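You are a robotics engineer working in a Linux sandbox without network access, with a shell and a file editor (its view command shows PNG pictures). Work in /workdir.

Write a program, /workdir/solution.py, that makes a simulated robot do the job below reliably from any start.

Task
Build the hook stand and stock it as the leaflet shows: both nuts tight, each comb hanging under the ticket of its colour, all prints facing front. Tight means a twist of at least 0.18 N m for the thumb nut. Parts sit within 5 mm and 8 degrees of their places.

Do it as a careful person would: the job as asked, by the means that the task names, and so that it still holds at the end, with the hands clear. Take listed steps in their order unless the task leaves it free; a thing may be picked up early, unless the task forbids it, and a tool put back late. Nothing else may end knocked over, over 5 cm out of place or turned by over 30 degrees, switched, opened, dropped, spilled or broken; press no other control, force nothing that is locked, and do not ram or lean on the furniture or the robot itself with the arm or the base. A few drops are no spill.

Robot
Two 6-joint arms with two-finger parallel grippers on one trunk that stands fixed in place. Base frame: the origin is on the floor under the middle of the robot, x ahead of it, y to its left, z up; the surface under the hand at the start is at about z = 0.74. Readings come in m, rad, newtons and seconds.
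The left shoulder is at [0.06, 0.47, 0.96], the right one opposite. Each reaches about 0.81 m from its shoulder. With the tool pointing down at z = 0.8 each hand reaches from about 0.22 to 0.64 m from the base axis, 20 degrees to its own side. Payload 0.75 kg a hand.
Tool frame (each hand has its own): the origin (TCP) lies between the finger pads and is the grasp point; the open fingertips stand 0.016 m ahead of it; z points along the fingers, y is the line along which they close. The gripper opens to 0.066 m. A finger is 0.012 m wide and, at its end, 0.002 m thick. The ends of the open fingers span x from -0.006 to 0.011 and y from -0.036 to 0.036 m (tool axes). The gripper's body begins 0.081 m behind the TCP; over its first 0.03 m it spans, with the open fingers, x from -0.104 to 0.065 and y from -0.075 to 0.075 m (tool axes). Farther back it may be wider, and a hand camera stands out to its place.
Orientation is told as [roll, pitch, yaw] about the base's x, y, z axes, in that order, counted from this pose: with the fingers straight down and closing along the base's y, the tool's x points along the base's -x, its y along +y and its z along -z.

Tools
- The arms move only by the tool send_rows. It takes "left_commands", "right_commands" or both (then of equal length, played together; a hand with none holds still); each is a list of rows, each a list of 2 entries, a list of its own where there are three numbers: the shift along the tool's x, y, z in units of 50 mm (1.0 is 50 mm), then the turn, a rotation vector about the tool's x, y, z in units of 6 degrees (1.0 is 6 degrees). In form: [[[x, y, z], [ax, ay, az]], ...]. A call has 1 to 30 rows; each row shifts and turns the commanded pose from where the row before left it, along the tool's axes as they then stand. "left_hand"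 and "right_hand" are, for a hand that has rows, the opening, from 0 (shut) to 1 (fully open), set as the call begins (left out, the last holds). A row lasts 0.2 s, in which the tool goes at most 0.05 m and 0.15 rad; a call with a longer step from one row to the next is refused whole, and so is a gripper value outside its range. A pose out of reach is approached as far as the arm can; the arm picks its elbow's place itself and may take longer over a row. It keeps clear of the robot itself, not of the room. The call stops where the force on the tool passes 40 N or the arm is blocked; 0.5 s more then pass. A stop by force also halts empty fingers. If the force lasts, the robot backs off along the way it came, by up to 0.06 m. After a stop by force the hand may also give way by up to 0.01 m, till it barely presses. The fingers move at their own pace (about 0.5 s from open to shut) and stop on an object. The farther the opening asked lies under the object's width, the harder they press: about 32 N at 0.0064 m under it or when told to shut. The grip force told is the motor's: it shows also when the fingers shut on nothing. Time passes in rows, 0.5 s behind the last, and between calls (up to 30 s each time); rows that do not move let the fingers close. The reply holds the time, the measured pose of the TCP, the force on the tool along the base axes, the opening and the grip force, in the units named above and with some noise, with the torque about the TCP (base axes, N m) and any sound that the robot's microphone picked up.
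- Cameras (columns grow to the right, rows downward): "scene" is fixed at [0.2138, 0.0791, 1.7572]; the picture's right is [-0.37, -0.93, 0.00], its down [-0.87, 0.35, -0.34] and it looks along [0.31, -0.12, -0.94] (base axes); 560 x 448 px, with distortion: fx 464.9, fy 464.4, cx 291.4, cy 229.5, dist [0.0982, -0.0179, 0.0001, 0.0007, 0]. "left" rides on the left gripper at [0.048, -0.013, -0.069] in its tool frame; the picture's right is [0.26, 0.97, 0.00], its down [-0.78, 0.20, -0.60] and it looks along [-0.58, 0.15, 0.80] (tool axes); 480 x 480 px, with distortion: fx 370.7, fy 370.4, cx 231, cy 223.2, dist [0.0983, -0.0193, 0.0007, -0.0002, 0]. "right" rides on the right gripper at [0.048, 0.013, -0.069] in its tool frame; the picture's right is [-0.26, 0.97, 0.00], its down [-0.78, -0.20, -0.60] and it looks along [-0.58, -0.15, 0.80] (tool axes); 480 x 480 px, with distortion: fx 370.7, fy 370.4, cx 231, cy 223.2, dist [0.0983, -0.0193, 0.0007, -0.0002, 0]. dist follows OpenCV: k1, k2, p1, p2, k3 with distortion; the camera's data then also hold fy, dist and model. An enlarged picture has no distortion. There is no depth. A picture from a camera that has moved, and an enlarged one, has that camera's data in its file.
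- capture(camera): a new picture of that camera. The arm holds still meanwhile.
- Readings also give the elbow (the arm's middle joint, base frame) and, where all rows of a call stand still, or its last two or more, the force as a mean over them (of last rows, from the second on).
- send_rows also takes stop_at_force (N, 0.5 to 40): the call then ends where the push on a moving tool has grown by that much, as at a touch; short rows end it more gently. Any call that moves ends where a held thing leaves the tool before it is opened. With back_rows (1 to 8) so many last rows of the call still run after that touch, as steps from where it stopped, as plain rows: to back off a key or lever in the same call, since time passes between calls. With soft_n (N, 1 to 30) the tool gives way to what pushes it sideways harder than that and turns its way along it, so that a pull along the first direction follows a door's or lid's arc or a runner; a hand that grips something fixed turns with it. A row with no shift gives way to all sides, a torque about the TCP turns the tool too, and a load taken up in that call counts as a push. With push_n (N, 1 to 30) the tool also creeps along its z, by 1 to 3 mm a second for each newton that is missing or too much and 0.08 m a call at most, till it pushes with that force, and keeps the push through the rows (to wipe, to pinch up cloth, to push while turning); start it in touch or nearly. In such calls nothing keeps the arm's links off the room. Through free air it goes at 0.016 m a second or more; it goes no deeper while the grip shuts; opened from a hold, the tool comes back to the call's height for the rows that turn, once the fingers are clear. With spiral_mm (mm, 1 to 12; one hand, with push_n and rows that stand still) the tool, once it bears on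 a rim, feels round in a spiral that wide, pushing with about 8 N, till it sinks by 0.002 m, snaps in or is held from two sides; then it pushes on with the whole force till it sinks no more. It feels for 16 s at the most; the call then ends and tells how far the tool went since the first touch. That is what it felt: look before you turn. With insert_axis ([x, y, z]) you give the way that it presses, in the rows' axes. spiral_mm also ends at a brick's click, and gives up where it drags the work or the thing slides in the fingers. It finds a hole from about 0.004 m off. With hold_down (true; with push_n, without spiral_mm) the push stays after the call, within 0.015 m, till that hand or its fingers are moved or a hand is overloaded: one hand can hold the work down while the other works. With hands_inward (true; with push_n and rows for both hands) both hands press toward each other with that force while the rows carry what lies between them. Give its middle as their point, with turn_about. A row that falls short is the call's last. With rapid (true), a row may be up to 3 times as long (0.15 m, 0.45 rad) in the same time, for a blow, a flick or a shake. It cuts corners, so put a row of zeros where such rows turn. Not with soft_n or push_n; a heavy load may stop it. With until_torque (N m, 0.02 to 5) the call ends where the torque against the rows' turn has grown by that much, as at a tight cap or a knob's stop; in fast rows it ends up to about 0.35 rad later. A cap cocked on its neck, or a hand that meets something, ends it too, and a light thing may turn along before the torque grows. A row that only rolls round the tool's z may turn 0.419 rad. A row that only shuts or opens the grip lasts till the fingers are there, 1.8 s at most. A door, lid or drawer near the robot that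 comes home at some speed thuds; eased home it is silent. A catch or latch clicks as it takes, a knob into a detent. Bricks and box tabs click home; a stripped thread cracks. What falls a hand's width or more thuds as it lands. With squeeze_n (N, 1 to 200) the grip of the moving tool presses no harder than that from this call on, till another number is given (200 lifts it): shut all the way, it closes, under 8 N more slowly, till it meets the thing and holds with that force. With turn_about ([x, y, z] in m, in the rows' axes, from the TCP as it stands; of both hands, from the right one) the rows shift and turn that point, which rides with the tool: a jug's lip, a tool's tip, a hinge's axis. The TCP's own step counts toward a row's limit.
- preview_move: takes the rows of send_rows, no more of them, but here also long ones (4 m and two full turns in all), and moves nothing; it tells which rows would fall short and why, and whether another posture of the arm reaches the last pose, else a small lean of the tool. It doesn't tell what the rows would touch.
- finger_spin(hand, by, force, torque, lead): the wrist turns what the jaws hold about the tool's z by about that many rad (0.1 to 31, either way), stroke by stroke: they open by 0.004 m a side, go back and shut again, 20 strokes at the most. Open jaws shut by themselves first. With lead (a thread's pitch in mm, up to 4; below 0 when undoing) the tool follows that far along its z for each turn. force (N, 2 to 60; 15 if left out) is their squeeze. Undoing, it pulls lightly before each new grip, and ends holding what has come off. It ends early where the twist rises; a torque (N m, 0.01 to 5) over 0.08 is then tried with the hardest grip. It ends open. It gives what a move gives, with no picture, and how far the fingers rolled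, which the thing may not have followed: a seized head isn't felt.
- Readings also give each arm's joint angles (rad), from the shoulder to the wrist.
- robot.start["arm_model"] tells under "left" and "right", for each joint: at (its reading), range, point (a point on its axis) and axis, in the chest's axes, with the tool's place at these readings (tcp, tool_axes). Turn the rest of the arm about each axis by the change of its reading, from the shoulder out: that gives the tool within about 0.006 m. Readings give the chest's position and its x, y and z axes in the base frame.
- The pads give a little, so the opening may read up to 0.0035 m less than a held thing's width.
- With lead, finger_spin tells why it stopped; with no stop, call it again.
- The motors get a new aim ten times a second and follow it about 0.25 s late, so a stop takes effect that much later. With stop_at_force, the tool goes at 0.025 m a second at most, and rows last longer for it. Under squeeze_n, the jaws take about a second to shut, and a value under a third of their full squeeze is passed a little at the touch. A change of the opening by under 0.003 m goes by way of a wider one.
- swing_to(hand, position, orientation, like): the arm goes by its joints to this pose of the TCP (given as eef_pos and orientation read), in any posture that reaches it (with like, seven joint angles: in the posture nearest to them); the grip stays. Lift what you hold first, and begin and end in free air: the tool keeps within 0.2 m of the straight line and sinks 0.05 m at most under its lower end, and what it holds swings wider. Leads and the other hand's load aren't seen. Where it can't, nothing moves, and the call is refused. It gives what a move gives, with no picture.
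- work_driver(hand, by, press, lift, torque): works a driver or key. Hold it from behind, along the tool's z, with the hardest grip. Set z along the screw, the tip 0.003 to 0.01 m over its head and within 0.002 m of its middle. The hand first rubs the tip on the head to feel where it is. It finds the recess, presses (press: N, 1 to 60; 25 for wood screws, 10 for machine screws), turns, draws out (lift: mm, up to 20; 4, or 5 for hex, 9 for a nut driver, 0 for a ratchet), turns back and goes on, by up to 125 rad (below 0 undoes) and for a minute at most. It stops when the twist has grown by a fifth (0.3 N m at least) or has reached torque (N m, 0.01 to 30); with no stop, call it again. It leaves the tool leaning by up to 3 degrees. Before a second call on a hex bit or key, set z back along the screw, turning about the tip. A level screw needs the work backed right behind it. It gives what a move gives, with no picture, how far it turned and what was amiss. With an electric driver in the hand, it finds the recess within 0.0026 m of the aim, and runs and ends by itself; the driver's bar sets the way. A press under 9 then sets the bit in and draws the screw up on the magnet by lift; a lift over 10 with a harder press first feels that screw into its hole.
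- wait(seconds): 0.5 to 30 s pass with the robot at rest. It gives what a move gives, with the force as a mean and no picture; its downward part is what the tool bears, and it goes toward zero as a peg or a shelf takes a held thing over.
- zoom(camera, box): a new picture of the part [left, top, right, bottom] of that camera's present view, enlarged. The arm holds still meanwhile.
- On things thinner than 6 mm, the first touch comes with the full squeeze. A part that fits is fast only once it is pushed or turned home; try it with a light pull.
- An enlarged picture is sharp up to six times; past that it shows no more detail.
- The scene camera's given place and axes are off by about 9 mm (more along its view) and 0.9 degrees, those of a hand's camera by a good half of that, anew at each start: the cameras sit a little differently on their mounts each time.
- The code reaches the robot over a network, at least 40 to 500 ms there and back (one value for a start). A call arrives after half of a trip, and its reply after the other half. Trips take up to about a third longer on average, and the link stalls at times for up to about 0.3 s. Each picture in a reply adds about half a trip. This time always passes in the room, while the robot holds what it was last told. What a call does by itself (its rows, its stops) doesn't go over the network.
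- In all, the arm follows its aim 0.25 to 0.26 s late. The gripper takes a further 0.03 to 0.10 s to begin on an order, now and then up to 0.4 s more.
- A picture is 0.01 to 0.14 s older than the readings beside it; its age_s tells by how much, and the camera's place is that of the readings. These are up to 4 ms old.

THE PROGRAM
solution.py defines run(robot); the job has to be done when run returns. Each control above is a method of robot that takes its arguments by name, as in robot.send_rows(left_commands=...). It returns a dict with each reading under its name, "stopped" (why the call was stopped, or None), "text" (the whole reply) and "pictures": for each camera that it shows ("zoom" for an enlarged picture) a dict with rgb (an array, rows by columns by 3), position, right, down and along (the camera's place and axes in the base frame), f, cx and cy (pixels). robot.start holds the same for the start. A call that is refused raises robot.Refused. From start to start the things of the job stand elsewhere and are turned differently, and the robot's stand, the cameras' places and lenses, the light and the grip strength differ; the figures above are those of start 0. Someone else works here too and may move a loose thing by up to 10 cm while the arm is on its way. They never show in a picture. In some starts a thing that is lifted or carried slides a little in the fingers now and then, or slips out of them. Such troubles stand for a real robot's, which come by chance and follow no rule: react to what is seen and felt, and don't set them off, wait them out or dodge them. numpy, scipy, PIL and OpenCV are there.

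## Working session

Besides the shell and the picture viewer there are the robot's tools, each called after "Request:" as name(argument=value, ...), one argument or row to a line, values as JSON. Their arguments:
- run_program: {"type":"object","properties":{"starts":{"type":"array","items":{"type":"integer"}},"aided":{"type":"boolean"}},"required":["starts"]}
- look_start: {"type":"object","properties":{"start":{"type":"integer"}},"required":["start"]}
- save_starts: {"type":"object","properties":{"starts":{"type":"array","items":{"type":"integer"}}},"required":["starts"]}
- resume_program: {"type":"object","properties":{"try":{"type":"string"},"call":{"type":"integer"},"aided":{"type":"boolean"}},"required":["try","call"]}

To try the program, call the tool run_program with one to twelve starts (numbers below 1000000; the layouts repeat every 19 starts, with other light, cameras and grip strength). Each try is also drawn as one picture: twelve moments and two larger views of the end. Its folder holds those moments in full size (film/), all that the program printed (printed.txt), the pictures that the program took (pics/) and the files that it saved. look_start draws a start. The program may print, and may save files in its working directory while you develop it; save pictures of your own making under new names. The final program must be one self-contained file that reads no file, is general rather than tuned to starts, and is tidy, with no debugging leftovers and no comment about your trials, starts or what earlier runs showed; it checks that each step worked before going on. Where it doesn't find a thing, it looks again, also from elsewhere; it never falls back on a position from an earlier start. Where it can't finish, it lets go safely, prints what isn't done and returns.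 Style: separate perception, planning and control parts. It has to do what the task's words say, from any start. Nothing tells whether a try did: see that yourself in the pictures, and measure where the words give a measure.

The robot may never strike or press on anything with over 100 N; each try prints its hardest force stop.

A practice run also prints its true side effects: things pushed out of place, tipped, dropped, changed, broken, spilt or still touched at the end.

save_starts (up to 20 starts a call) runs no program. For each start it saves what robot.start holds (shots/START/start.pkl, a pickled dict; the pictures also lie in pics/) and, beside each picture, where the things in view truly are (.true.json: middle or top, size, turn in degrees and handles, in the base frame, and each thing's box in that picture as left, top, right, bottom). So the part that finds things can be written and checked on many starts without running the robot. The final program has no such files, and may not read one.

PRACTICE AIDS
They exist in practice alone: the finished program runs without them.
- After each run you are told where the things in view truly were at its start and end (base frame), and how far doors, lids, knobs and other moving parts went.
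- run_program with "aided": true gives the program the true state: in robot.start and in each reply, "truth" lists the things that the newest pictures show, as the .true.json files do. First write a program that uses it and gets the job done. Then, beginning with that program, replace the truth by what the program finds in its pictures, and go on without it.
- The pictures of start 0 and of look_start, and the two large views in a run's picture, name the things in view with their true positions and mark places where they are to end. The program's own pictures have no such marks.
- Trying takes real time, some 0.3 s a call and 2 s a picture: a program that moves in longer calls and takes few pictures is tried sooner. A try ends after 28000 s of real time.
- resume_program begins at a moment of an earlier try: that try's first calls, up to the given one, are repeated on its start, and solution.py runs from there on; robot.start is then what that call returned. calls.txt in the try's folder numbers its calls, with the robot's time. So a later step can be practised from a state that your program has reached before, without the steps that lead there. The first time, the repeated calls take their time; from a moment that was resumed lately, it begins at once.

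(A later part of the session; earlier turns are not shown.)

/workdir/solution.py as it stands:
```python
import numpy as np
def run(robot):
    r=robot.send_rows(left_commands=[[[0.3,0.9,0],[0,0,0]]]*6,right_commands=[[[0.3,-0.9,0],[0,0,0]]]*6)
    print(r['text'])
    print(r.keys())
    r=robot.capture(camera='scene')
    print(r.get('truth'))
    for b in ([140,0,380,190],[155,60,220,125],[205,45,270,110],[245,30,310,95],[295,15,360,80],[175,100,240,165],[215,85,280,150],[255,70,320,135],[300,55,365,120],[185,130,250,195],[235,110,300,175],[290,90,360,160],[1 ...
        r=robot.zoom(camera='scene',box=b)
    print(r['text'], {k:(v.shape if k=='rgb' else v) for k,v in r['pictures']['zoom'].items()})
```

View /workdir/pics/m1.png

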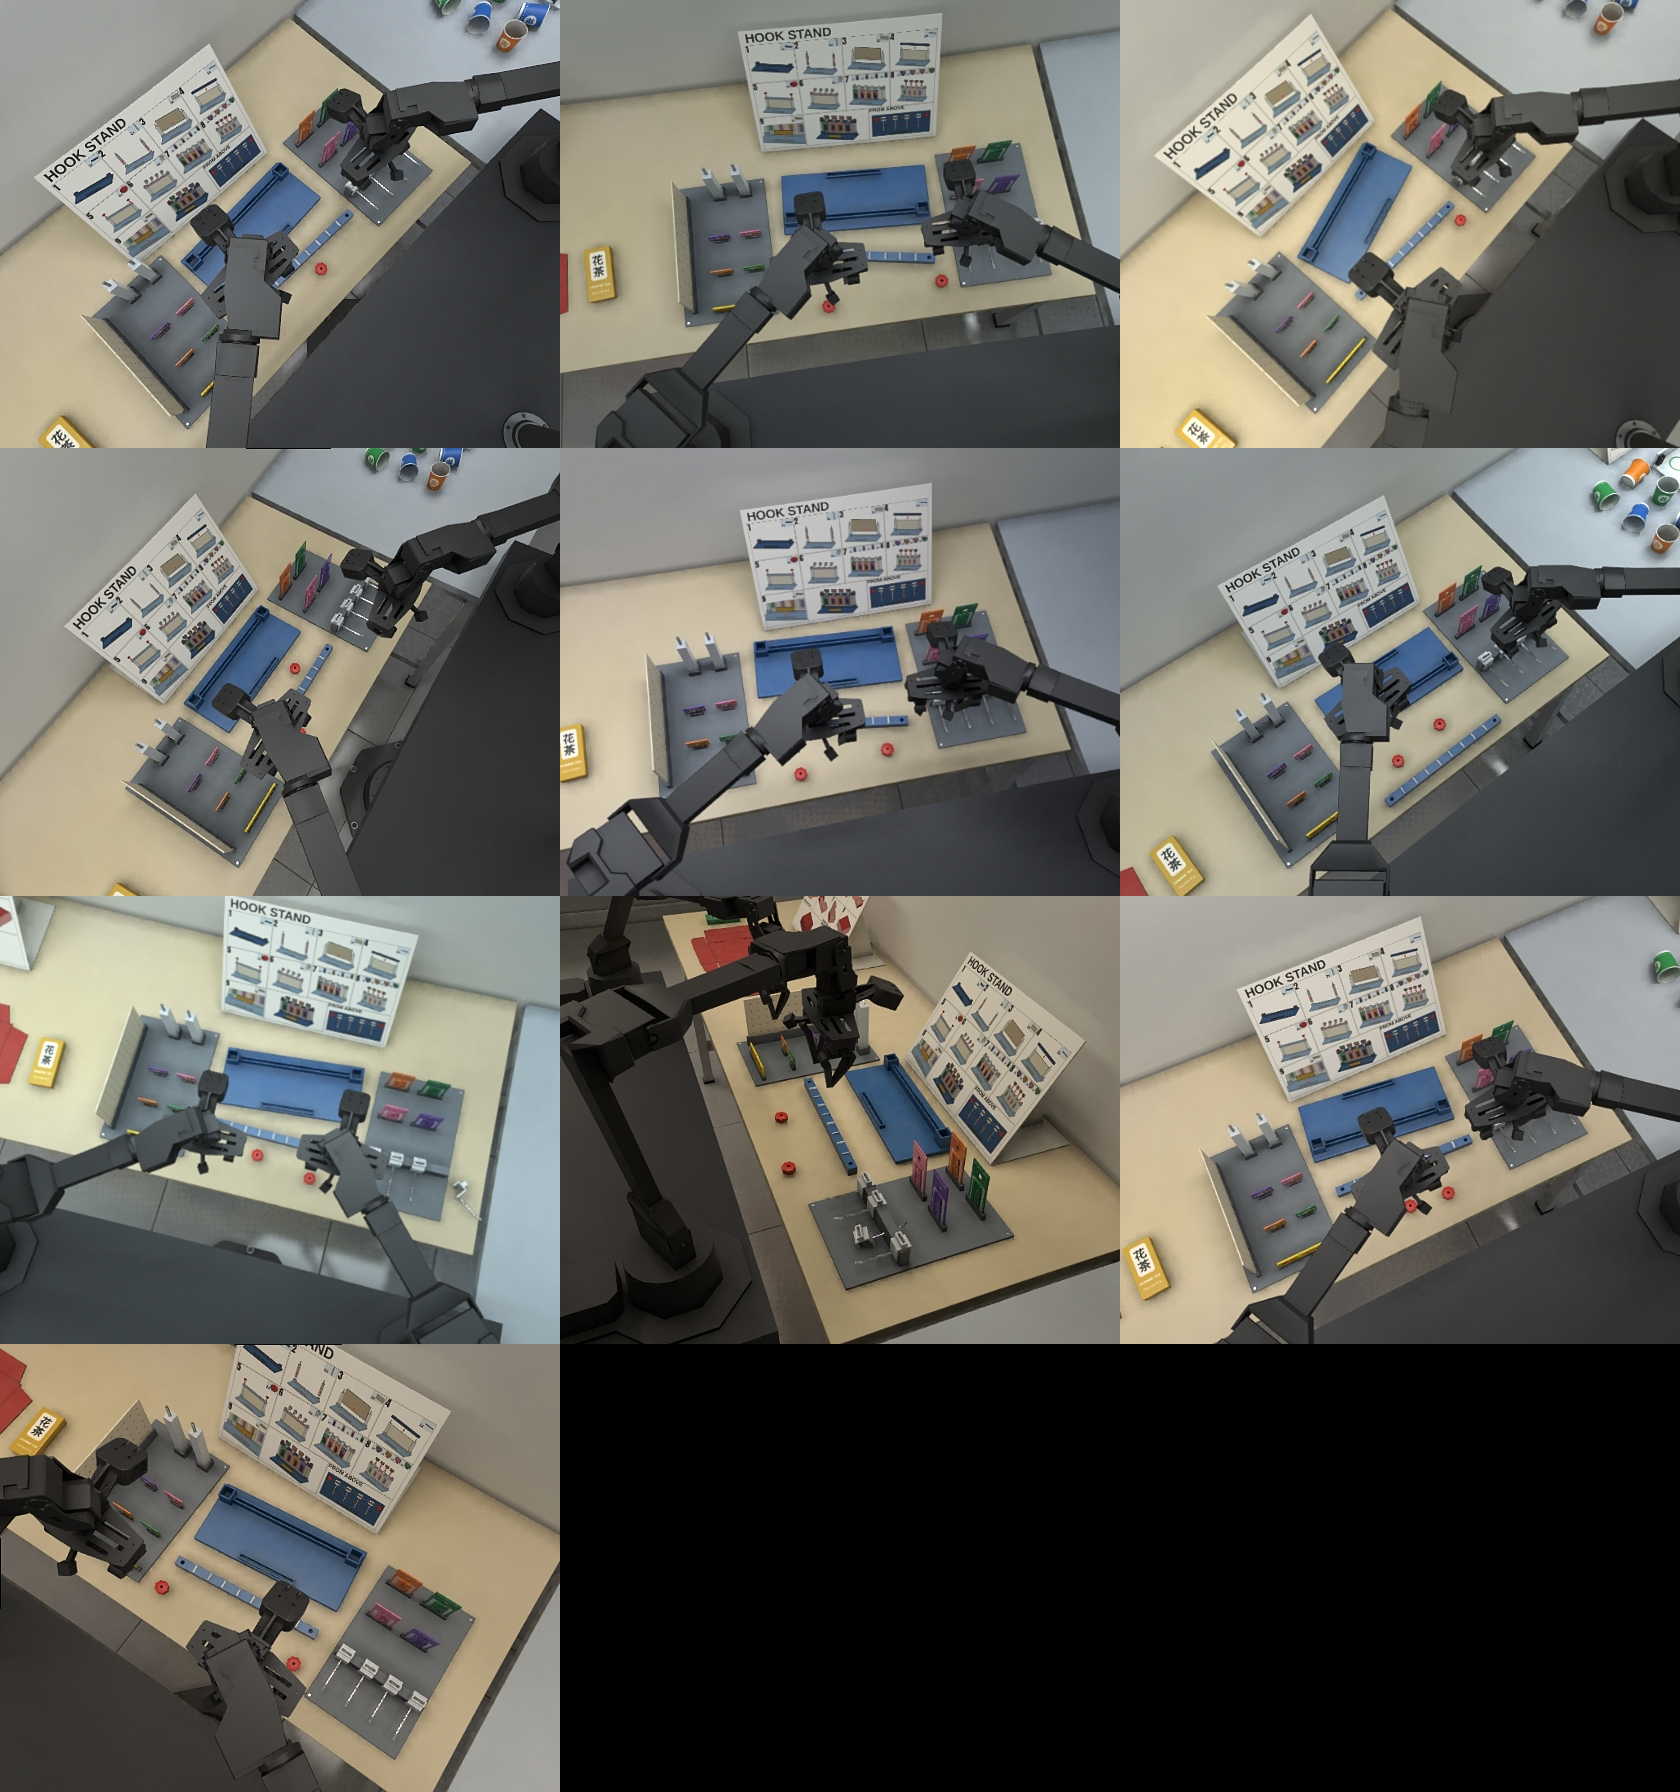

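View /workdir/pics/leaf.png

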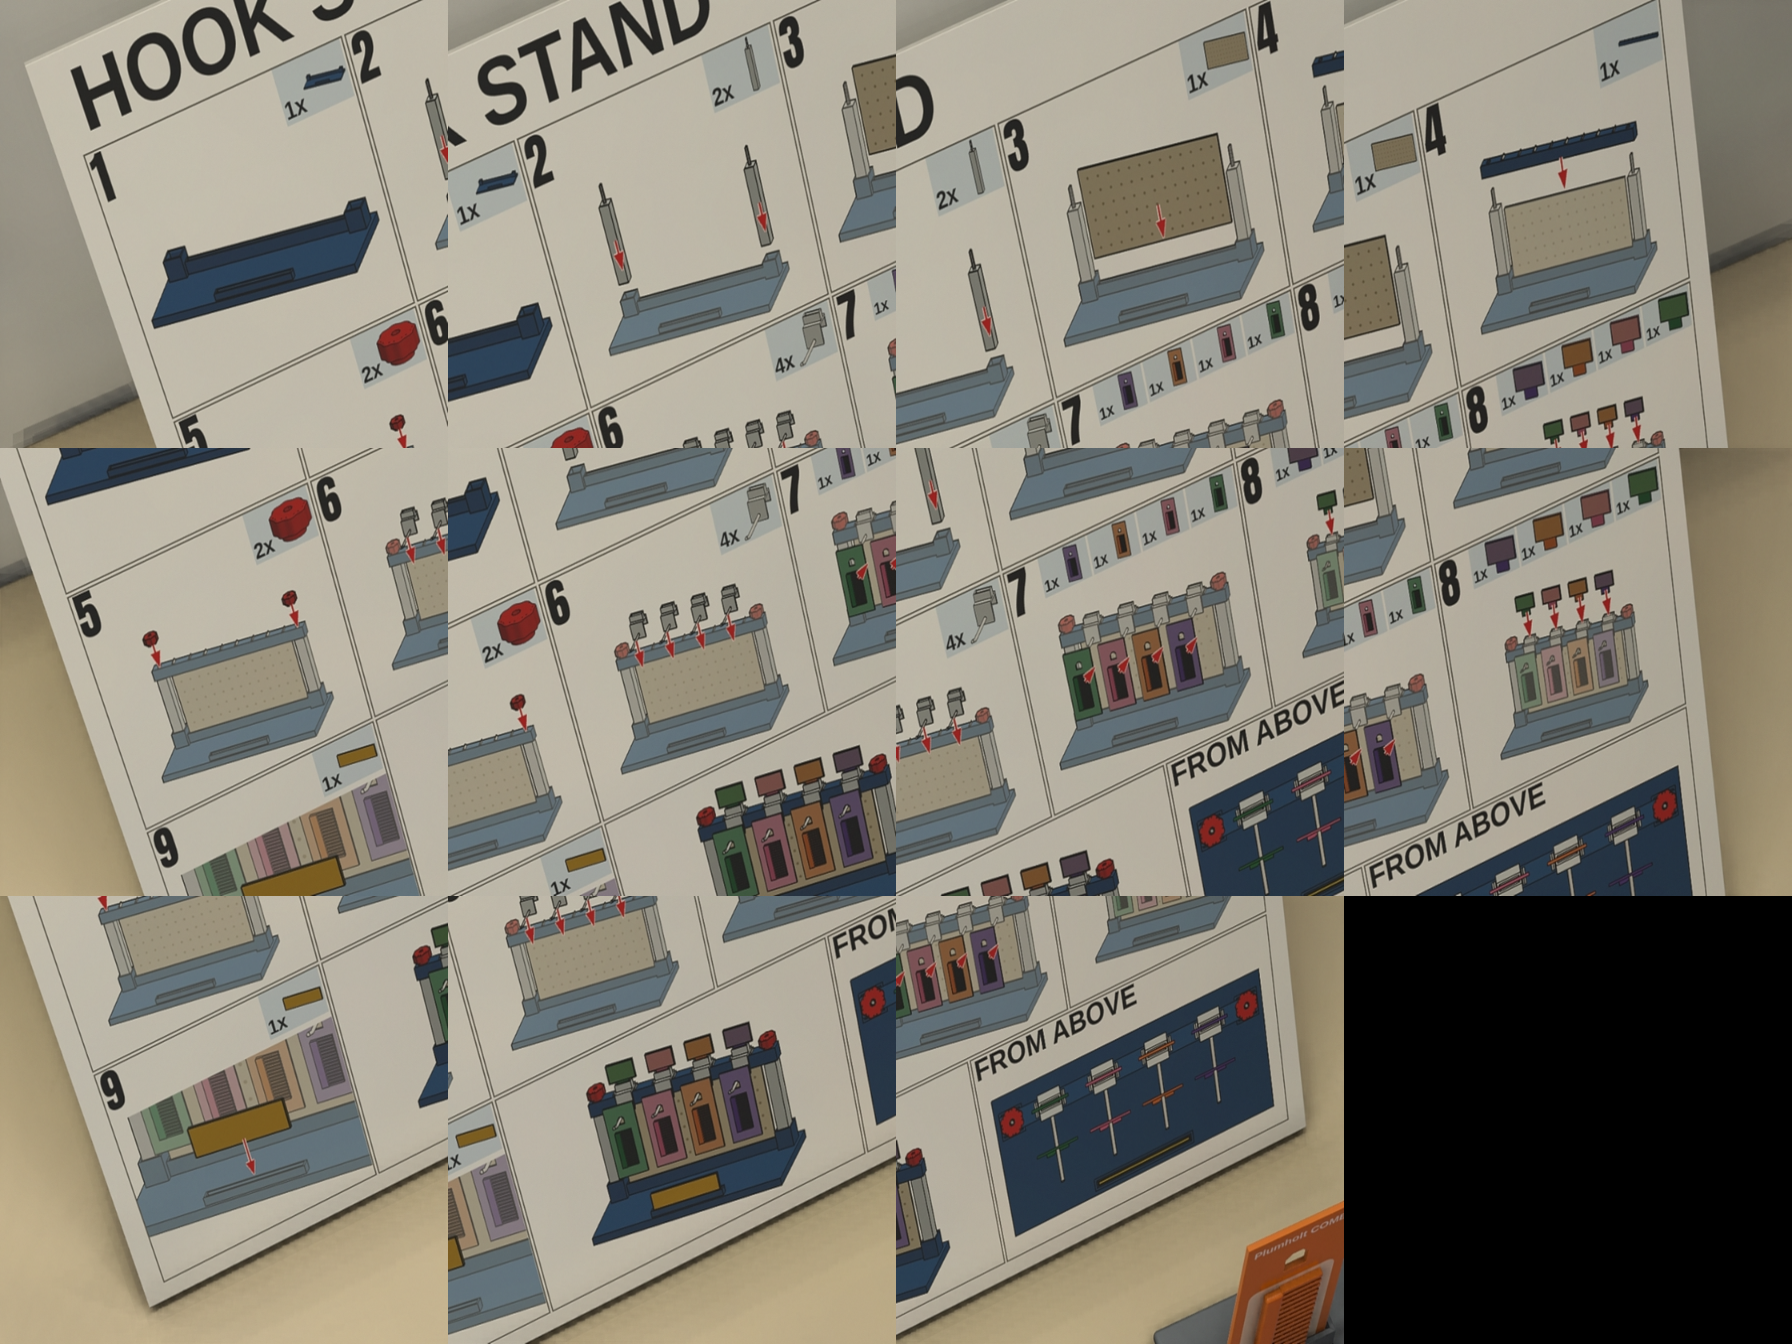

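View /workdir/runs/003_start0/film.png

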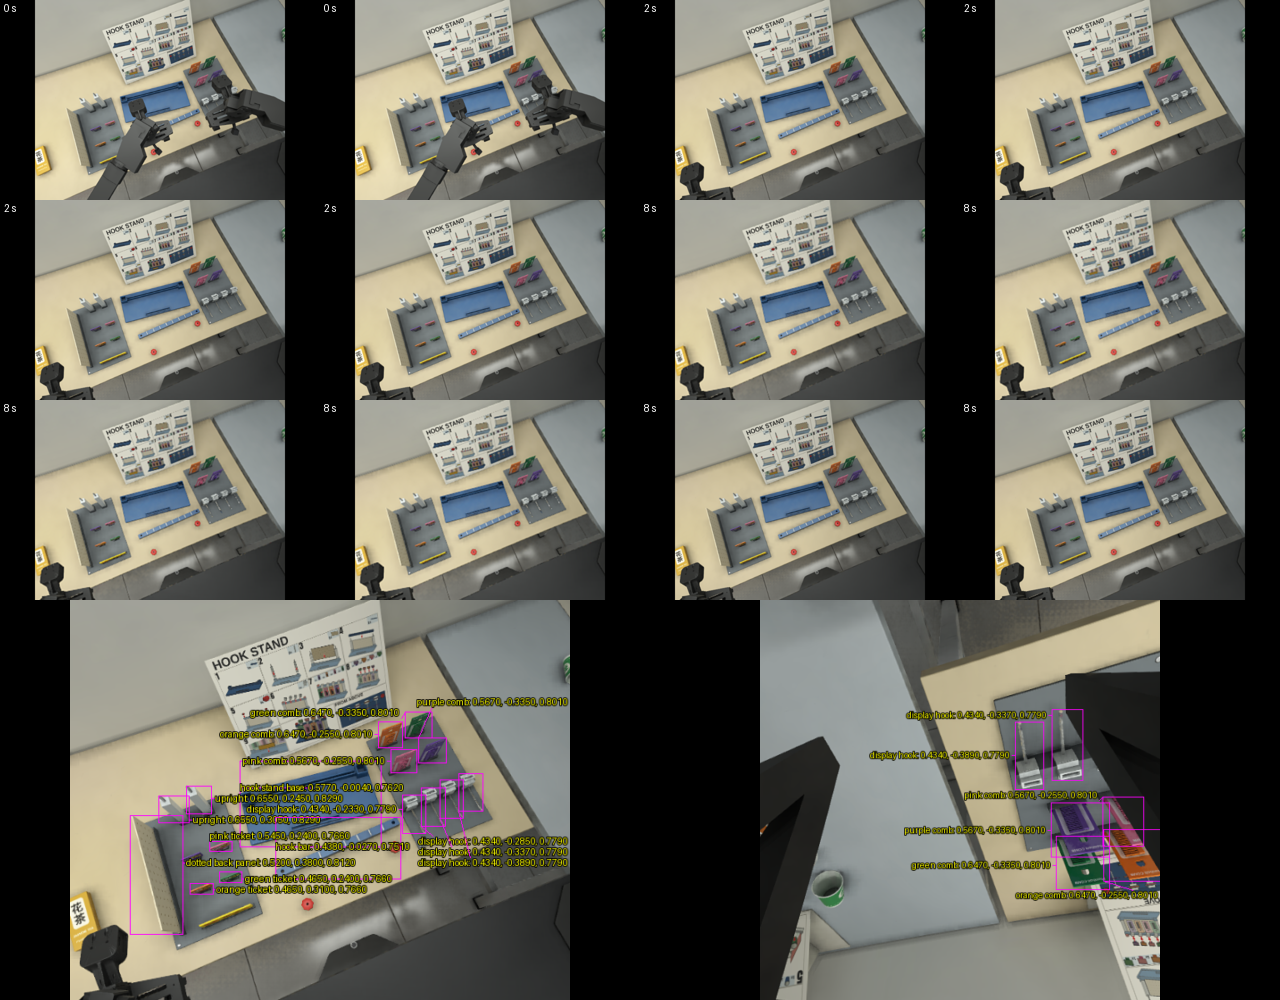

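View /workdir/pics/a.png

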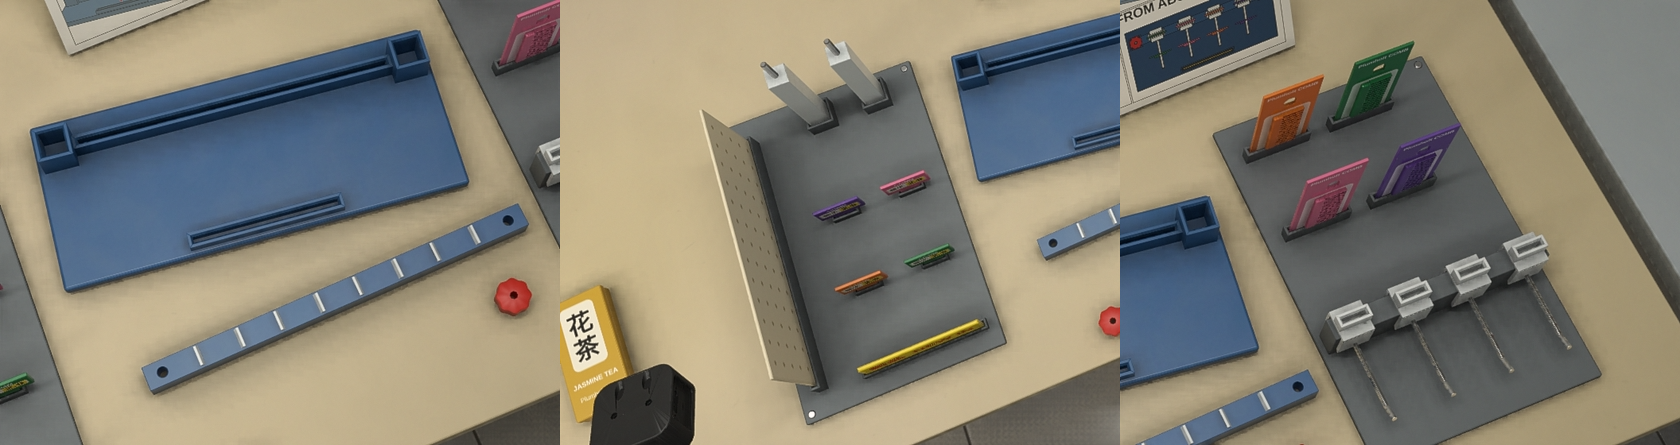

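```bash
mkdir -p /workdir/dev /workdir/exp; cd /workdir; 
cat > dev/lib0.py <<'E'
import numpy as np, pickle, time, os
from scipy.spatial.transform import Rotation as Rot
R0=np.diag([-1.,1,-1])
def rv(v): return Rot.from_rotvec(v).as_matrix()
def lg(R): return Rot.from_matrix(R).as_rotvec()
def rpy(o): return Rot.from_euler('xyz',o).as_matrix()@R0
def deg(r,p,y): return rpy(np.radians([r,p,y]))
class Arm:
    def __init__(s,robot,side,log):
        s.robot=robot; s.side=side; s.log=log
        s.r=robot.start; s.p,s.R=s.meas()
    def meas(s): return np.array(s.r[s.side+'_eef_pos']),rpy(s.r[s.side+'_orientation'])
    def rows(s,p,R,step=0.04,rstep=0.12,n=None):
        d=np.array(p)-s.p; w=lg(s.R.T@R)
        n=n or max(1,int(np.ceil(max(np.linalg.norm(d)/step,np.linalg.norm(w)/rstep))))
        out=[]; Rc=s.R
        for i in range(n):
            out.append([(Rc.T@d/n/0.05).tolist(),(w/n/np.radians(6)).tolist()]); Rc=Rc@rv(w/n)
        s.p=np.array(p,float); s.R=R
        return out
    def send(s,rows,grip=None,**k):
        if grip is not None: k[s.side+'_hand']=grip
        for i in range(0,len(rows),30):
            t=time.time()
            s.r=s.robot.send_rows(**{s.side+'_commands':rows[i:i+30]},**k)
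            s.note('move',s.r,t)
        return s.r
    def note(s,kind,r,t):
        s.log.append(dict(kind=kind,side=s.side,p=s.p.copy(),R=s.R.copy(),r=r,wall=time.time()-t))
    def go(s,p,R=None,grip=None,step=0.04,n=None,still=0,**k):
        return s.send(s.rows(p,s.R if R is None else R,step,n=n)+[[[0,0,0],[0,0,0]]]*still,grip,**k)
    def pic(s,cam=None,box=None):
        t=time.time()
        r=s.robot.capture(camera=cam or s.side) if box is None else s.robot.zoom(camera=cam or s.side,box=box)
        s.note('pic',r,t); return r
E
cat > exp/e1.py <<'E'
def run(robot):
    log=[]; print(os.getcwd(), os.listdir('.'), os.cpu_count())
    L=Arm(robot,'left',log); R=Arm(robot,'right',log)
    def show(a,tag=''):
        p,Rm=a.meas(); print(tag,'cmd',np.round(a.p*1000,1),'err',np.round((p-a.p)*1000,1),np.round(np.degrees(lg(Rm@a.R.T)),2),a.r[a.side+'_ft_force'],a.r[a.side+'_joint angles'],a.r['time_s'],round(log[-1]['wall'],2))
    L.go([0.42,0.15,0.95],deg(0,0,0)); show(L)
    for i in range(3):
        L.go(L.p); show(L,'still')
    for ax in range(3):
      for sg in (1,-1):
        for i in range(8):
            d=np.zeros(3); d[ax]=sg*0.001
            L.go(L.p+d); show(L,f'ax{ax}')
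    L.r=robot.wait(seconds=3); show(L,'wait')
    print(robot.preview_move(left_commands=[[[-8,0,0],[0,0,0]]])['text'])
    # close-ups
    R.go([0.40,-0.31,0.90],deg(0,0,0)); R.pic()
    R.go([0.45,-0.31,0.87],deg(0,0,0)); R.pic(); R.pic(box=[120,120,360,360])
    R.go([0.46,-0.29,0.84],deg(0,-15,0)); R.pic()
    R.go([0.46,-0.30,0.92],deg(0,0,0)); 
    R.go([0.53,-0.255,0.87],deg(0,-30,0)); R.pic(); R.pic(box=[120,120,360,360])
    R.go([0.43,-0.42,0.95],deg(0,0,45)); 
    R.go([0.44,-0.43,0.82],deg(0,-30,90)); R.pic(); R.pic(box=[120,120,360,360])
    R.go([0.44,-0.43,0.90],deg(0,0,90)); R.pic();
    L.go([0.42,0.27,0.95],deg(0,0,0)); L.pic()
    L.go([0.43,0.27,0.83],deg(0,-20,0)); L.pic(); L.pic(box=[120,120,360,360])
    L.go([0.36,0.27,0.83],deg(0,-10,0)); L.pic();
    L.go([0.45,0.27,0.93],deg(0,-10,0)); 
    L.go([0.60,0.27,0.91],deg(0,-30,0)); L.pic(); L.pic(box=[120,120,360,360])
    L.go([0.50,0.15,0.95],deg(0,-10,0)); 
    L.go([0.60,0.14,0.82],deg(0,-10,0)); L.pic();
    L.go([0.40,0.10,0.85],deg(0,0,0)); 
    L.go([0.42,0.10,0.80],deg(0,0,0)); L.pic();
    L.go([0.35,0.10,0.80],deg(0,0,0)); L.pic();
    L.go([0.35,0.10,0.90],deg(0,0,0),grip=0); L.pic();
    print([ (l['kind'],round(l['wall'],2)) for l in log[-30:]])
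    pickle.dump(log,open('log.pkl','wb'))
E
cat dev/lib0.py exp/e1.py > solution.py
```

```text
(no output)
```

Request:
run_program(
  starts=[0],
)

```text
start 0: the program ran to its end; ended at 92 s after 92 calls; force stops 0; side effects: none; picture: runs/004_start0/film.png
truly, at the start (base frame, m): hook stand base middle [0.577, -0.004, 0.762], turned -97.0 degrees; upright middle [0.655, 0.245, 0.829], turned -90.0 degrees; upright middle [0.655, 0.305, 0.829], turned -90.0 degrees; dotted back panel middle [0.52, 0.38, 0.812], turned 0.0 degrees; hook bar middle [0.438, -0.027, 0.751], turned -88.0 degrees; display hook middle [0.434, -0.233, 0.779], turned -90.0 degrees; green comb middle [0.647, -0.335, 0.801], turned -90.0 degrees; green ticket middle [0.465, 0.24, 0.766], turned -90.0 degrees; display hook middle [0.434, -0.285, 0.779], turned -90.0 degrees; pink comb middle [0.567, -0.255, 0.801], turned -90.0 degrees; pink ticket middle [0.545, 0.24, 0.766], turned -90.0 degrees; display hook middle [0.434, -0.337, 0.779], turned -90.0 degrees; orange comb middle [0.647, -0.255, 0.801], turned -90.0 degrees; orange ticket middle [0.465, 0.31, 0.766], turned -90.0 degrees; display hook middle [0.434, -0.389, 0.779], turned -90.0 degrees; purple comb middle [0.567, -0.335, 0.801], turned -90.0 degrees
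truly, at the end (base frame, m): hook stand base middle [0.577, -0.004, 0.762], turned -97.0 degrees; upright middle [0.655, 0.245, 0.829], turned -90.0 degrees; upright middle [0.655, 0.305, 0.829], turned -90.0 degrees; dotted back panel middle [0.52, 0.38, 0.812], turned 0.0 degrees; hook bar middle [0.438, -0.027, 0.751], turned -88.0 degrees; display hook middle [0.434, -0.233, 0.779], turned -90.0 degrees; green comb middle [0.647, -0.335, 0.801], turned -90.0 degrees; green ticket middle [0.465, 0.24, 0.766], turned -90.0 degrees; display hook middle [0.434, -0.285, 0.779], turned -90.0 degrees; pink comb middle [0.567, -0.255, 0.801], turned -90.0 degrees; pink ticket middle [0.545, 0.24, 0.766], turned -90.0 degrees; display hook middle [0.434, -0.337, 0.779], turned -90.0 degrees; orange comb middle [0.647, -0.255, 0.801], turned -90.0 degrees; orange ticket middle [0.465, 0.31, 0.766], turned -90.0 degrees; display hook middle [0.434, -0.389, 0.779], turned -90.0 degrees; purple comb middle [0.567, -0.335, 0.801], turned -90.0 degrees
.92 0.11] [-3.2, 2.6, -3.7] [0.721, 0.464, 0.0, 1.288, 0.007, 1.403, 0.721] 38.6 0.47
ax2 cmd [420. 150. 955.] err [-0.7  2.1 -6.6] [0.4  0.92 0.11] [-5.0, 4.9, -5.0] [0.721, 0.464, 0.0, 1.285, 0.007, 1.408, 0.721] 39.6 0.44
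ax2 cmd [420. 150. 956.] err [-0.9  2.2 -7.3] [0.4  0.97 0.11] [-1.5, 2.1, -4.2] [0.723, 0.464, 0.0, 1.285, 0.007, 1.41, 0.721] 40.5 0.6
ax2 cmd [420. 150. 957.] err [-0.8  2.1 -6.5] [0.4  0.92 0.11] [-4.3, 4.4, -4.4] [0.723, 0.464, 0.0, 1.278, 0.007, 1.415, 0.723] 41.5 0.45
ax2 cmd [420. 150. 958.] err [-0.7  1.9 -7. ] [0.29 0.92 0.11] [-4.0, 4.0, -4.4] [0.723, 0.464, 0.0, 1.276, 0.007, 1.417, 0.723] 42.4 0.56
ax2 cmd [420. 150. 957.] err [-0.8  1.2 -5.7] [0.29 0.92 0.11] [-0.7, 1.1, -2.6] [0.723, 0.464, 0.0, 1.276, 0.007, 1.417, 0.723] 43.3 0.43
ax2 cmd [420. 150. 956.] err [-0.8  1.1 -4.5] [0.29 0.8  0.11] [2.4, -0.8, -0.4] [0.723, 0.464, 0.0, 1.276, 0.007, 1.417, 0.724] 44.3 0.44
ax2 cmd [420. 150. 955.] err [-0.7  0.9 -3.3] [0.29 0.8  0.11] [-1.3, 1.8, -1.9] [0.723, 0.464, 0.0, 1.276, 0.007, 1.417, 0.724] 45.2 0.48
ax2 cmd [420. 150. 954.] err [-0.6  0.8 -2.2] [0.23 0.8  0.11] [-0.1, 1.5, 0.1] [0.723, 0.464, 0.0, 1.274, 0.007, 1.415, 0.724] 46.2 0.62
ax2 cmd [420. 150. 953.] err [ 0.4  0.2 -1.2] [-0.    0.52  0.11] [5.6, -4.1, 3.4] [0.723, 0.464, 0.0, 1.274, 0.007, 1.41, 0.724] 47.1 0.41
ax2 cmd [420. 150. 952.] err [ 0.4  0.2 -0.3] [-0.    0.52  0.11] [5.7, -5.3, 2.9] [0.723, 0.464, 0.0, 1.276, 0.007, 1.41, 0.724] 48.1 0.45
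ax2 cmd [420. 150. 951.] err [0.6 0.  0.6] [-0.06  0.4   0.11] [2.7, -3.2, 2.2] [0.723, 0.464, 0.0, 1.276, 0.007, 1.408, 0.724] 49.0 0.42
ax2 cmd [420. 150. 950.] err [ 0.8 -0.2  0.8] [-0.17  0.29  0.12] [6.3, -5.3, 3.3] [0.723, 0.464, 0.0, 1.279, 0.007, 1.403, 0.724] 49.9 0.41
wait cmd [420. 150. 950.] err [0.3 0.  0.3] [-0.11  0.4   0.11] [4.5, -3.0, 2.5] [0.724, 0.463, 0.0, 1.281, 0.007, 1.401, 0.724] 53.7 0.41
left hand would fall short: row 1 (row 1: the arm is stretched; short by 0.282 m and 0.0 rad; no clear posture reaches the last pose from here)
[('move', 0.8), ('pic', 0.85), ('pic', 0.62), ('move', 0.95), ('move', 1.11), ('pic', 1.63), ('pic', 0.84), ('move', 0.71), ('pic', 0.68), ('move', 0.71), ('pic', 0.88), ('move', 0.64), ('pic', 0.72), ('pic', 0.62), ('move', 0.52), ('pic', 0.62), ('move', 0.71), ('move', 0.71), ('pic', 0.68), ('pic', 0.59), ('move', 0.7), ('move', 0.71), ('pic', 0.89), ('move', 0.78), ('move', 0.48), ('pic', 0.84), ('move', 0.55), ('pic', 0.7), ('move', 0.56), ('pic', 0.67)]
```

```bash
cd /workdir; d=$(ls -d runs/* | tail -1); ls $d; cat $d/printed.txt
```

```text
calls.txt
film
film.png
log.pkl
pics
printed.txt
solution.py
/workdir/runs/004_start0 ['.link', 'solution.py', 'printed.txt', 'pics'] 2
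 cmd [420. 150. 950.] err [ 1.1 -1.8 10.2] [-0.69 -0.52  0.11] [1.8, -1.6, 4.9] [0.726, 0.45, 0.0, 1.267, 0.003, 1.41, 0.726] 1.5 0.67
still cmd [420. 150. 950.] err [ 1.4 -1.5  9.8] [-0.69 -0.4   0.11] [1.4, -1.7, 4.6] [0.726, 0.452, 0.0, 1.269, 0.005, 1.408, 0.726] 2.4 0.42
still cmd [420. 150. 950.] err [ 1.4 -1.3  9.4] [-0.69 -0.4   0.11] [0.8, -0.8, 4.6] [0.726, 0.452, 0.0, 1.271, 0.005, 1.408, 0.726] 3.4 0.39
still cmd [420. 150. 950.] err [ 1.3 -1.5  9. ] [-0.69 -0.4   0.11] [1.0, -0.8, 4.1] [0.724, 0.452, 0.0, 1.271, 0.005, 1.408, 0.726] 4.3 0.39
ax0 cmd [421. 150. 950.] err [ 0.6 -0.9  7.9] [-0.63 -0.29  0.11] [-1.8, 1.5, 3.1] [0.724, 0.454, 0.0, 1.271, 0.005, 1.407, 0.723] 5.3 0.38
ax0 cmd [422. 150. 950.] err [-0.4 -0.8  7.6] [-0.63 -0.29  0.11] [-1.9, 0.9, 3.0] [0.723, 0.454, 0.0, 1.271, 0.005, 1.407, 0.723] 6.3 0.61
ax0 cmd [423. 150. 950.] err [-1.  -0.8  5.4] [-0.4  -0.11  0.11] [-4.9, 3.2, -0.1] [0.723, 0.459, 0.0, 1.271, 0.005, 1.407, 0.723] 7.3 0.37
ax0 cmd [424. 150. 950.] err [-1.9 -0.8  5.3] [-0.4  -0.11  0.11] [-5.8, 4.9, 1.0] [0.723, 0.459, 0.0, 1.271, 0.005, 1.407, 0.723] 8.2 0.42
ax0 cmd [425. 150. 950.] err [-2.3  0.2  4.3] [-0.29 -0.    0.06] [-7.1, 6.4, 0.1] [0.721, 0.463, 0.0, 1.271, 0.005, 1.407, 0.719] 9.2 0.42
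ax0 cmd [426. 150. 950.] err [-2.9  0.3  3.9] [-0.29  0.11  0.06] [-12.0, 9.8, -2.4] [0.719, 0.463, 0.0, 1.269, 0.005, 1.407, 0.719] 10.3 0.48
ax0 cmd [427. 150. 950.] err [-2.3 -0.1  3.1] [-0.4  -0.    0.11] [-11.6, 9.6, -2.6] [0.719, 0.468, 0.0, 1.264, 0.005, 1.407, 0.717] 11.3 0.41
ax0 cmd [428. 150. 950.] err [-2.7 -0.7  4. ] [-0.4  -0.11  0.11] [-11.4, 10.1, -3.8] [0.717, 0.469, 0.0, 1.258, 0.005, 1.408, 0.717] 12.2 0.62
ax0 cmd [427. 150. 950.] err [-1.3 -0.8  3.6] [-0.4  -0.    0.11] [-10.2, 7.9, -4.7] [0.717, 0.471, 0.0, 1.257, 0.005, 1.41, 0.717] 13.2 0.4
ax0 cmd [426. 150. 950.] err [-0.2 -0.8  3.6] [-0.4  -0.    0.11] [-4.3, 3.2, -0.2] [0.717, 0.471, 0.0, 1.255, 0.005, 1.41, 0.717] 14.1 0.41
ax0 cmd [425. 150. 950.] err [ 0.8 -0.8  3.5] [-0.4  -0.    0.11] [1.5, -0.7, 1.7] [0.717, 0.471, 0.0, 1.257, 0.005, 1.41, 0.717] 15.1 0.46
ax0 cmd [424. 150. 950.] err [ 1.5 -0.4  3.2] [-0.4  -0.    0.11] [4.4, -4.5, 3.0] [0.717, 0.471, 0.0, 1.257, 0.005, 1.41, 0.717] 16.0 0.43
ax0 cmd [423. 150. 950.] err [2.1 0.  2.5] [-0.17  0.23  0.11] [5.9, -4.7, 3.6] [0.717, 0.471, 0.0, 1.26, 0.005, 1.41, 0.717] 16.9 0.4
ax0 cmd [422. 150. 950.] err [2.1 0.7 0.7] [-0.06  0.4   0.06] [7.7, -5.6, 3.2] [0.717, 0.471, 0.0, 1.267, 0.005, 1.408, 0.719] 17.9 0.57
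ax0 cmd [421. 150. 950.] err [ 1.7  1.4 -1.8] [0.11 0.57 0.11] [7.7, -7.0, 2.5] [0.719, 0.471, 0.0, 1.276, 0.005, 1.403, 0.719] 18.8 0.44
ax0 cmd [420. 150. 950.] err [ 1.8  0.8 -2.9] [0.11 0.57 0.11] [8.8, -6.2, 3.0] [0.721, 0.471, 0.0, 1.279, 0.005, 1.401, 0.721] 19.8 0.4
ax1 cmd [420. 151. 950.] err [ 0.9  0.3 -4.1] [0.29 0.8  0.11] [10.2, -7.6, 3.3] [0.721, 0.471, 0.0, 1.285, 0.005, 1.401, 0.721] 20.7 0.39
ax1 cmd [420. 152. 950.] err [ 0.1 -0.1 -5.7] [0.4  0.92 0.05] [10.8, -9.1, 2.2] [0.721, 0.471, 0.0, 1.29, 0.005, 1.4, 0.721] 21.7 0.41
ax1 cmd [420. 153. 950.] err [ 0.  -1.1 -5.7] [0.4  0.92 0.05] [8.6, -8.5, 2.9] [0.721, 0.469, 0.0, 1.29, 0.005, 1.398, 0.721] 22.6 0.36
ax1 cmd [420. 154. 950.] err [-0.4 -1.7 -6.5] [0.4  0.92 0.05] [10.6, -9.7, 2.4] [0.721, 0.469, 0.0, 1.293, 0.005, 1.396, 0.721] 23.5 0.6
ax1 cmd [420. 155. 950.] err [-0.8 -2.1 -7.3] [0.52 1.03 0.05] [10.7, -11.2, 1.3] [0.721, 0.469, 0.0, 1.297, 0.005, 1.396, 0.721] 24.5 0.4
ax1 cmd [420. 156. 950.] err [-1.  -1.6 -8.9] [0.57 1.2  0.11] [11.5, -11.3, 1.4] [0.719, 0.469, 0.0, 1.302, 0.005, 1.393, 0.717] 25.4 0.38
ax1 cmd [420. 157. 950.] err [-0.9 -2.1 -9.3] [0.57 1.2  0.11] [11.7, -11.0, 0.6] [0.717, 0.468, 0.0, 1.306, 0.005, 1.391, 0.717] 26.4 0.41
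ax1 cmd [420. 158. 950.] err [ -0.5  -1.2 -10.3] [0.69 1.32 0.11] [12.4, -11.8, 0.9] [0.716, 0.468, 0.0, 1.309, 0.005, 1.389, 0.714] 27.3 0.4
ax1 cmd [420. 157. 950.] err [ -0.5  -0.1 -10.3] [0.69 1.32 0.11] [9.2, -7.9, -0.5] [0.714, 0.468, 0.0, 1.311, 0.005, 1.389, 0.714] 28.3 0.4
ax1 cmd [420. 156. 950.] err [ -0.5   1.  -10.1] [0.69 1.32 0.11] [6.8, -5.5, -0.9] [0.714, 0.468, 0.0, 1.311, 0.005, 1.389, 0.714] 29.2 0.56
ax1 cmd [420. 155. 950.] err [-0.5  1.9 -9.8] [0.69 1.2  0.11] [-0.7, -1.0, -4.9] [0.714, 0.466, 0.0, 1.311, 0.007, 1.389, 0.714] 30.1 0.45
ax1 cmd [420. 154. 950.] err [-0.6  2.5 -9.5] [0.63 1.2  0.11] [-0.9, 1.9, -4.1] [0.716, 0.466, 0.0, 1.309, 0.007, 1.389, 0.716] 31.1 0.42
ax1 cmd [420. 153. 950.] err [-0.6  3.2 -9.1] [0.63 1.2  0.11] [-2.6, 2.3, -4.9] [0.716, 0.466, 0.0, 1.309, 0.007, 1.389, 0.716] 32.0 0.42
ax1 cmd [420. 152. 950.] err [-0.1  2.1 -7.3] [0.4  0.92 0.11] [-4.6, 4.7, -4.9] [0.717, 0.466, 0.0, 1.302, 0.007, 1.391, 0.717] 33.0 0.41
ax1 cmd [420. 151. 950.] err [ 0.   2.3 -6.2] [0.29 0.8  0.11] [-4.6, 5.5, -4.6] [0.719, 0.466, 0.0, 1.299, 0.007, 1.391, 0.719] 33.9 0.42
ax1 cmd [420. 150. 950.] err [ 0.1  3.  -5.8] [0.29 0.8  0.11] [-4.7, 4.7, -4.3] [0.721, 0.466, 0.0, 1.299, 0.007, 1.393, 0.721] 34.9 0.58
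ax2 cmd [420. 150. 951.] err [-0.4  2.4 -6.4] [0.17 0.8  0.11] [-2.8, 3.7, -3.9] [0.721, 0.466, 0.0, 1.297, 0.007, 1.393, 0.721] 35.8 0.55
ax2 cmd [420. 150. 952.] err [-0.4  2.4 -5.5] [0.29 0.8  0.11] [-5.9, 5.8, -5.2] [0.721, 0.466, 0.0, 1.29, 0.007, 1.401, 0.721] 36.7 0.42
ax2 cmd [420. 150. 953.] err [-0.3  2.2 -6.1] [0.29 0.8  0.11] [-5.6, 5.0, -5.8] [0.721, 0.466, 0.0, 1.29, 0.007, 1.401, 0.721] 37.7 0.38
ax2 cmd [420. 150. 954.] err [-0.8  2.3 -6.7] [0.29 0.92 0.11] [-3.2, 2.6, -3.7] [0.721, 0.464, 0.0, 1.288, 0.007, 1.403, 0.721] 38.6 0.47
ax2 cmd [420. 150. 955.] err [-0.7  2.1 -6.6] [0.4  0.92 0.11] [-5.0, 4.9, -5.0] [0.721, 0.464, 0.0, 1.285, 0.007, 1.408, 0.721] 39.6 0.44
ax2 cmd [420. 150. 956.] err [-0.9  2.2 -7.3] [0.4  0.97 0.11] [-1.5, 2.1, -4.2] [0.723, 0.464, 0.0, 1.285, 0.007, 1.41, 0.721] 40.5 0.6
ax2 cmd [420. 150. 957.] err [-0.8  2.1 -6.5] [0.4  0.92 0.11] [-4.3, 4.4, -4.4] [0.723, 0.464, 0.0, 1.278, 0.007, 1.415, 0.723] 41.5 0.45
ax2 cmd [420. 150. 958.] err [-0.7  1.9 -7. ] [0.29 0.92 0.11] [-4.0, 4.0, -4.4] [0.723, 0.464, 0.0, 1.276, 0.007, 1.417, 0.723] 42.4 0.56
ax2 cmd [420. 150. 957.] err [-0.8  1.2 -5.7] [0.29 0.92 0.11] [-0.7, 1.1, -2.6] [0.723, 0.464, 0.0, 1.276, 0.007, 1.417, 0.723] 43.3 0.43
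ax2 cmd [420. 150. 956.] err [-0.8  1.1 -4.5] [0.29 0.8  0.11] [2.4, -0.8, -0.4] [0.723, 0.464, 0.0, 1.276, 0.007, 1.417, 0.724] 44.3 0.44
ax2 cmd [420. 150. 955.] err [-0.7  0.9 -3.3] [0.29 0.8  0.11] [-1.3, 1.8, -1.9] [0.723, 0.464, 0.0, 1.276, 0.007, 1.417, 0.724] 45.2 0.48
ax2 cmd [420. 150. 954.] err [-0.6  0.8 -2.2] [0.23 0.8  0.11] [-0.1, 1.5, 0.1] [0.723, 0.464, 0.0, 1.274, 0.007, 1.415, 0.724] 46.2 0.62
ax2 cmd [420. 150. 953.] err [ 0.4  0.2 -1.2] [-0.    0.52  0.11] [5.6, -4.1, 3.4] [0.723, 0.464, 0.0, 1.274, 0.007, 1.41, 0.724] 47.1 0.41
ax2 cmd [420. 150. 952.] err [ 0.4  0.2 -0.3] [-0.    0.52  0.11] [5.7, -5.3, 2.9] [0.723, 0.464, 0.0, 1.276, 0.007, 1.41, 0.724] 48.1 0.45
ax2 cmd [420. 150. 951.] err [0.6 0.  0.6] [-0.06  0.4   0.11] [2.7, -3.2, 2.2] [0.723, 0.464, 0.0, 1.276, 0.007, 1.408, 0.724] 49.0 0.42
ax2 cmd [420. 150. 950.] err [ 0.8 -0.2  0.8] [-0.17  0.29  0.12] [6.3, -5.3, 3.3] [0.723, 0.464, 0.0, 1.279, 0.007, 1.403, 0.724] 49.9 0.41
wait cmd [420. 150. 950.] err [0.3 0.  0.3] [-0.11  0.4   0.11] [4.5, -3.0, 2.5] [0.724, 0.463, 0.0, 1.281, 0.007, 1.401, 0.724] 53.7 0.41
left hand would fall short: row 1 (row 1: the arm is stretched; short by 0.282 m and 0.0 rad; no clear posture reaches the last pose from here)
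[('move', 0.8), ('pic', 0.85), ('pic', 0.62), ('move', 0.95), ('move', 1.11), ('pic', 1.63), ('pic', 0.84), ('move', 0.71), ('pic', 0.68), ('move', 0.71), ('pic', 0.88), ('move', 0.64), ('pic', 0.72), ('pic', 0.62), ('move', 0.52), ('pic', 0.62), ('move', 0.71), ('move', 0.71), ('pic', 0.68), ('pic', 0.59), ('move', 0.7), ('move', 0.71), ('pic', 0.89), ('move', 0.78), ('move', 0.48), ('pic', 0.84), ('move', 0.55), ('pic', 0.7), ('move', 0.56), ('pic', 0.67)]
```

```bash
cd /workdir; cat > dev/sheet.py <<'E'
import cv2,glob,sys,numpy as np,os
def sheet(fs,out,cols=4,size=None):
    ims=[]
    for f in fs:
        i=cv2.imread(f) if isinstance(f,str) else f
        if size: i=cv2.resize(i,(int(i.shape[1]*size/i.shape[0]),size),interpolation=cv2.INTER_AREA)
        if isinstance(f,str): cv2.putText(i,os.path.basename(f)[:-4],(3,14),0,0.5,(0,255,255),1)
        ims.append(i)
    H=max(i.shape[0] for i in ims); W=max(i.shape[1] for i in ims)
    rows=(len(ims)+cols-1)//cols
    M=np.zeros((rows*H,min(cols,len(ims))*W,3),np.uint8)
    for k,i in enumerate(ims): M[k//cols*H:k//cols*H+i.shape[0],k%cols*W:k%cols*W+i.shape[1]]=i
    cv2.imwrite(out,M)
if __name__=='__main__':
    sheet(sys.argv[3:],'/workdir/pics/a.png',int(sys.argv[1]),int(sys.argv[2]))
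E
python3 dev/sheet.py 4 0 $(ls runs/004_start0/pics/*.png | grep -v /000_ | head -16); ls runs/004_start0/pics/*.png | wc -l
```

```text
22
```

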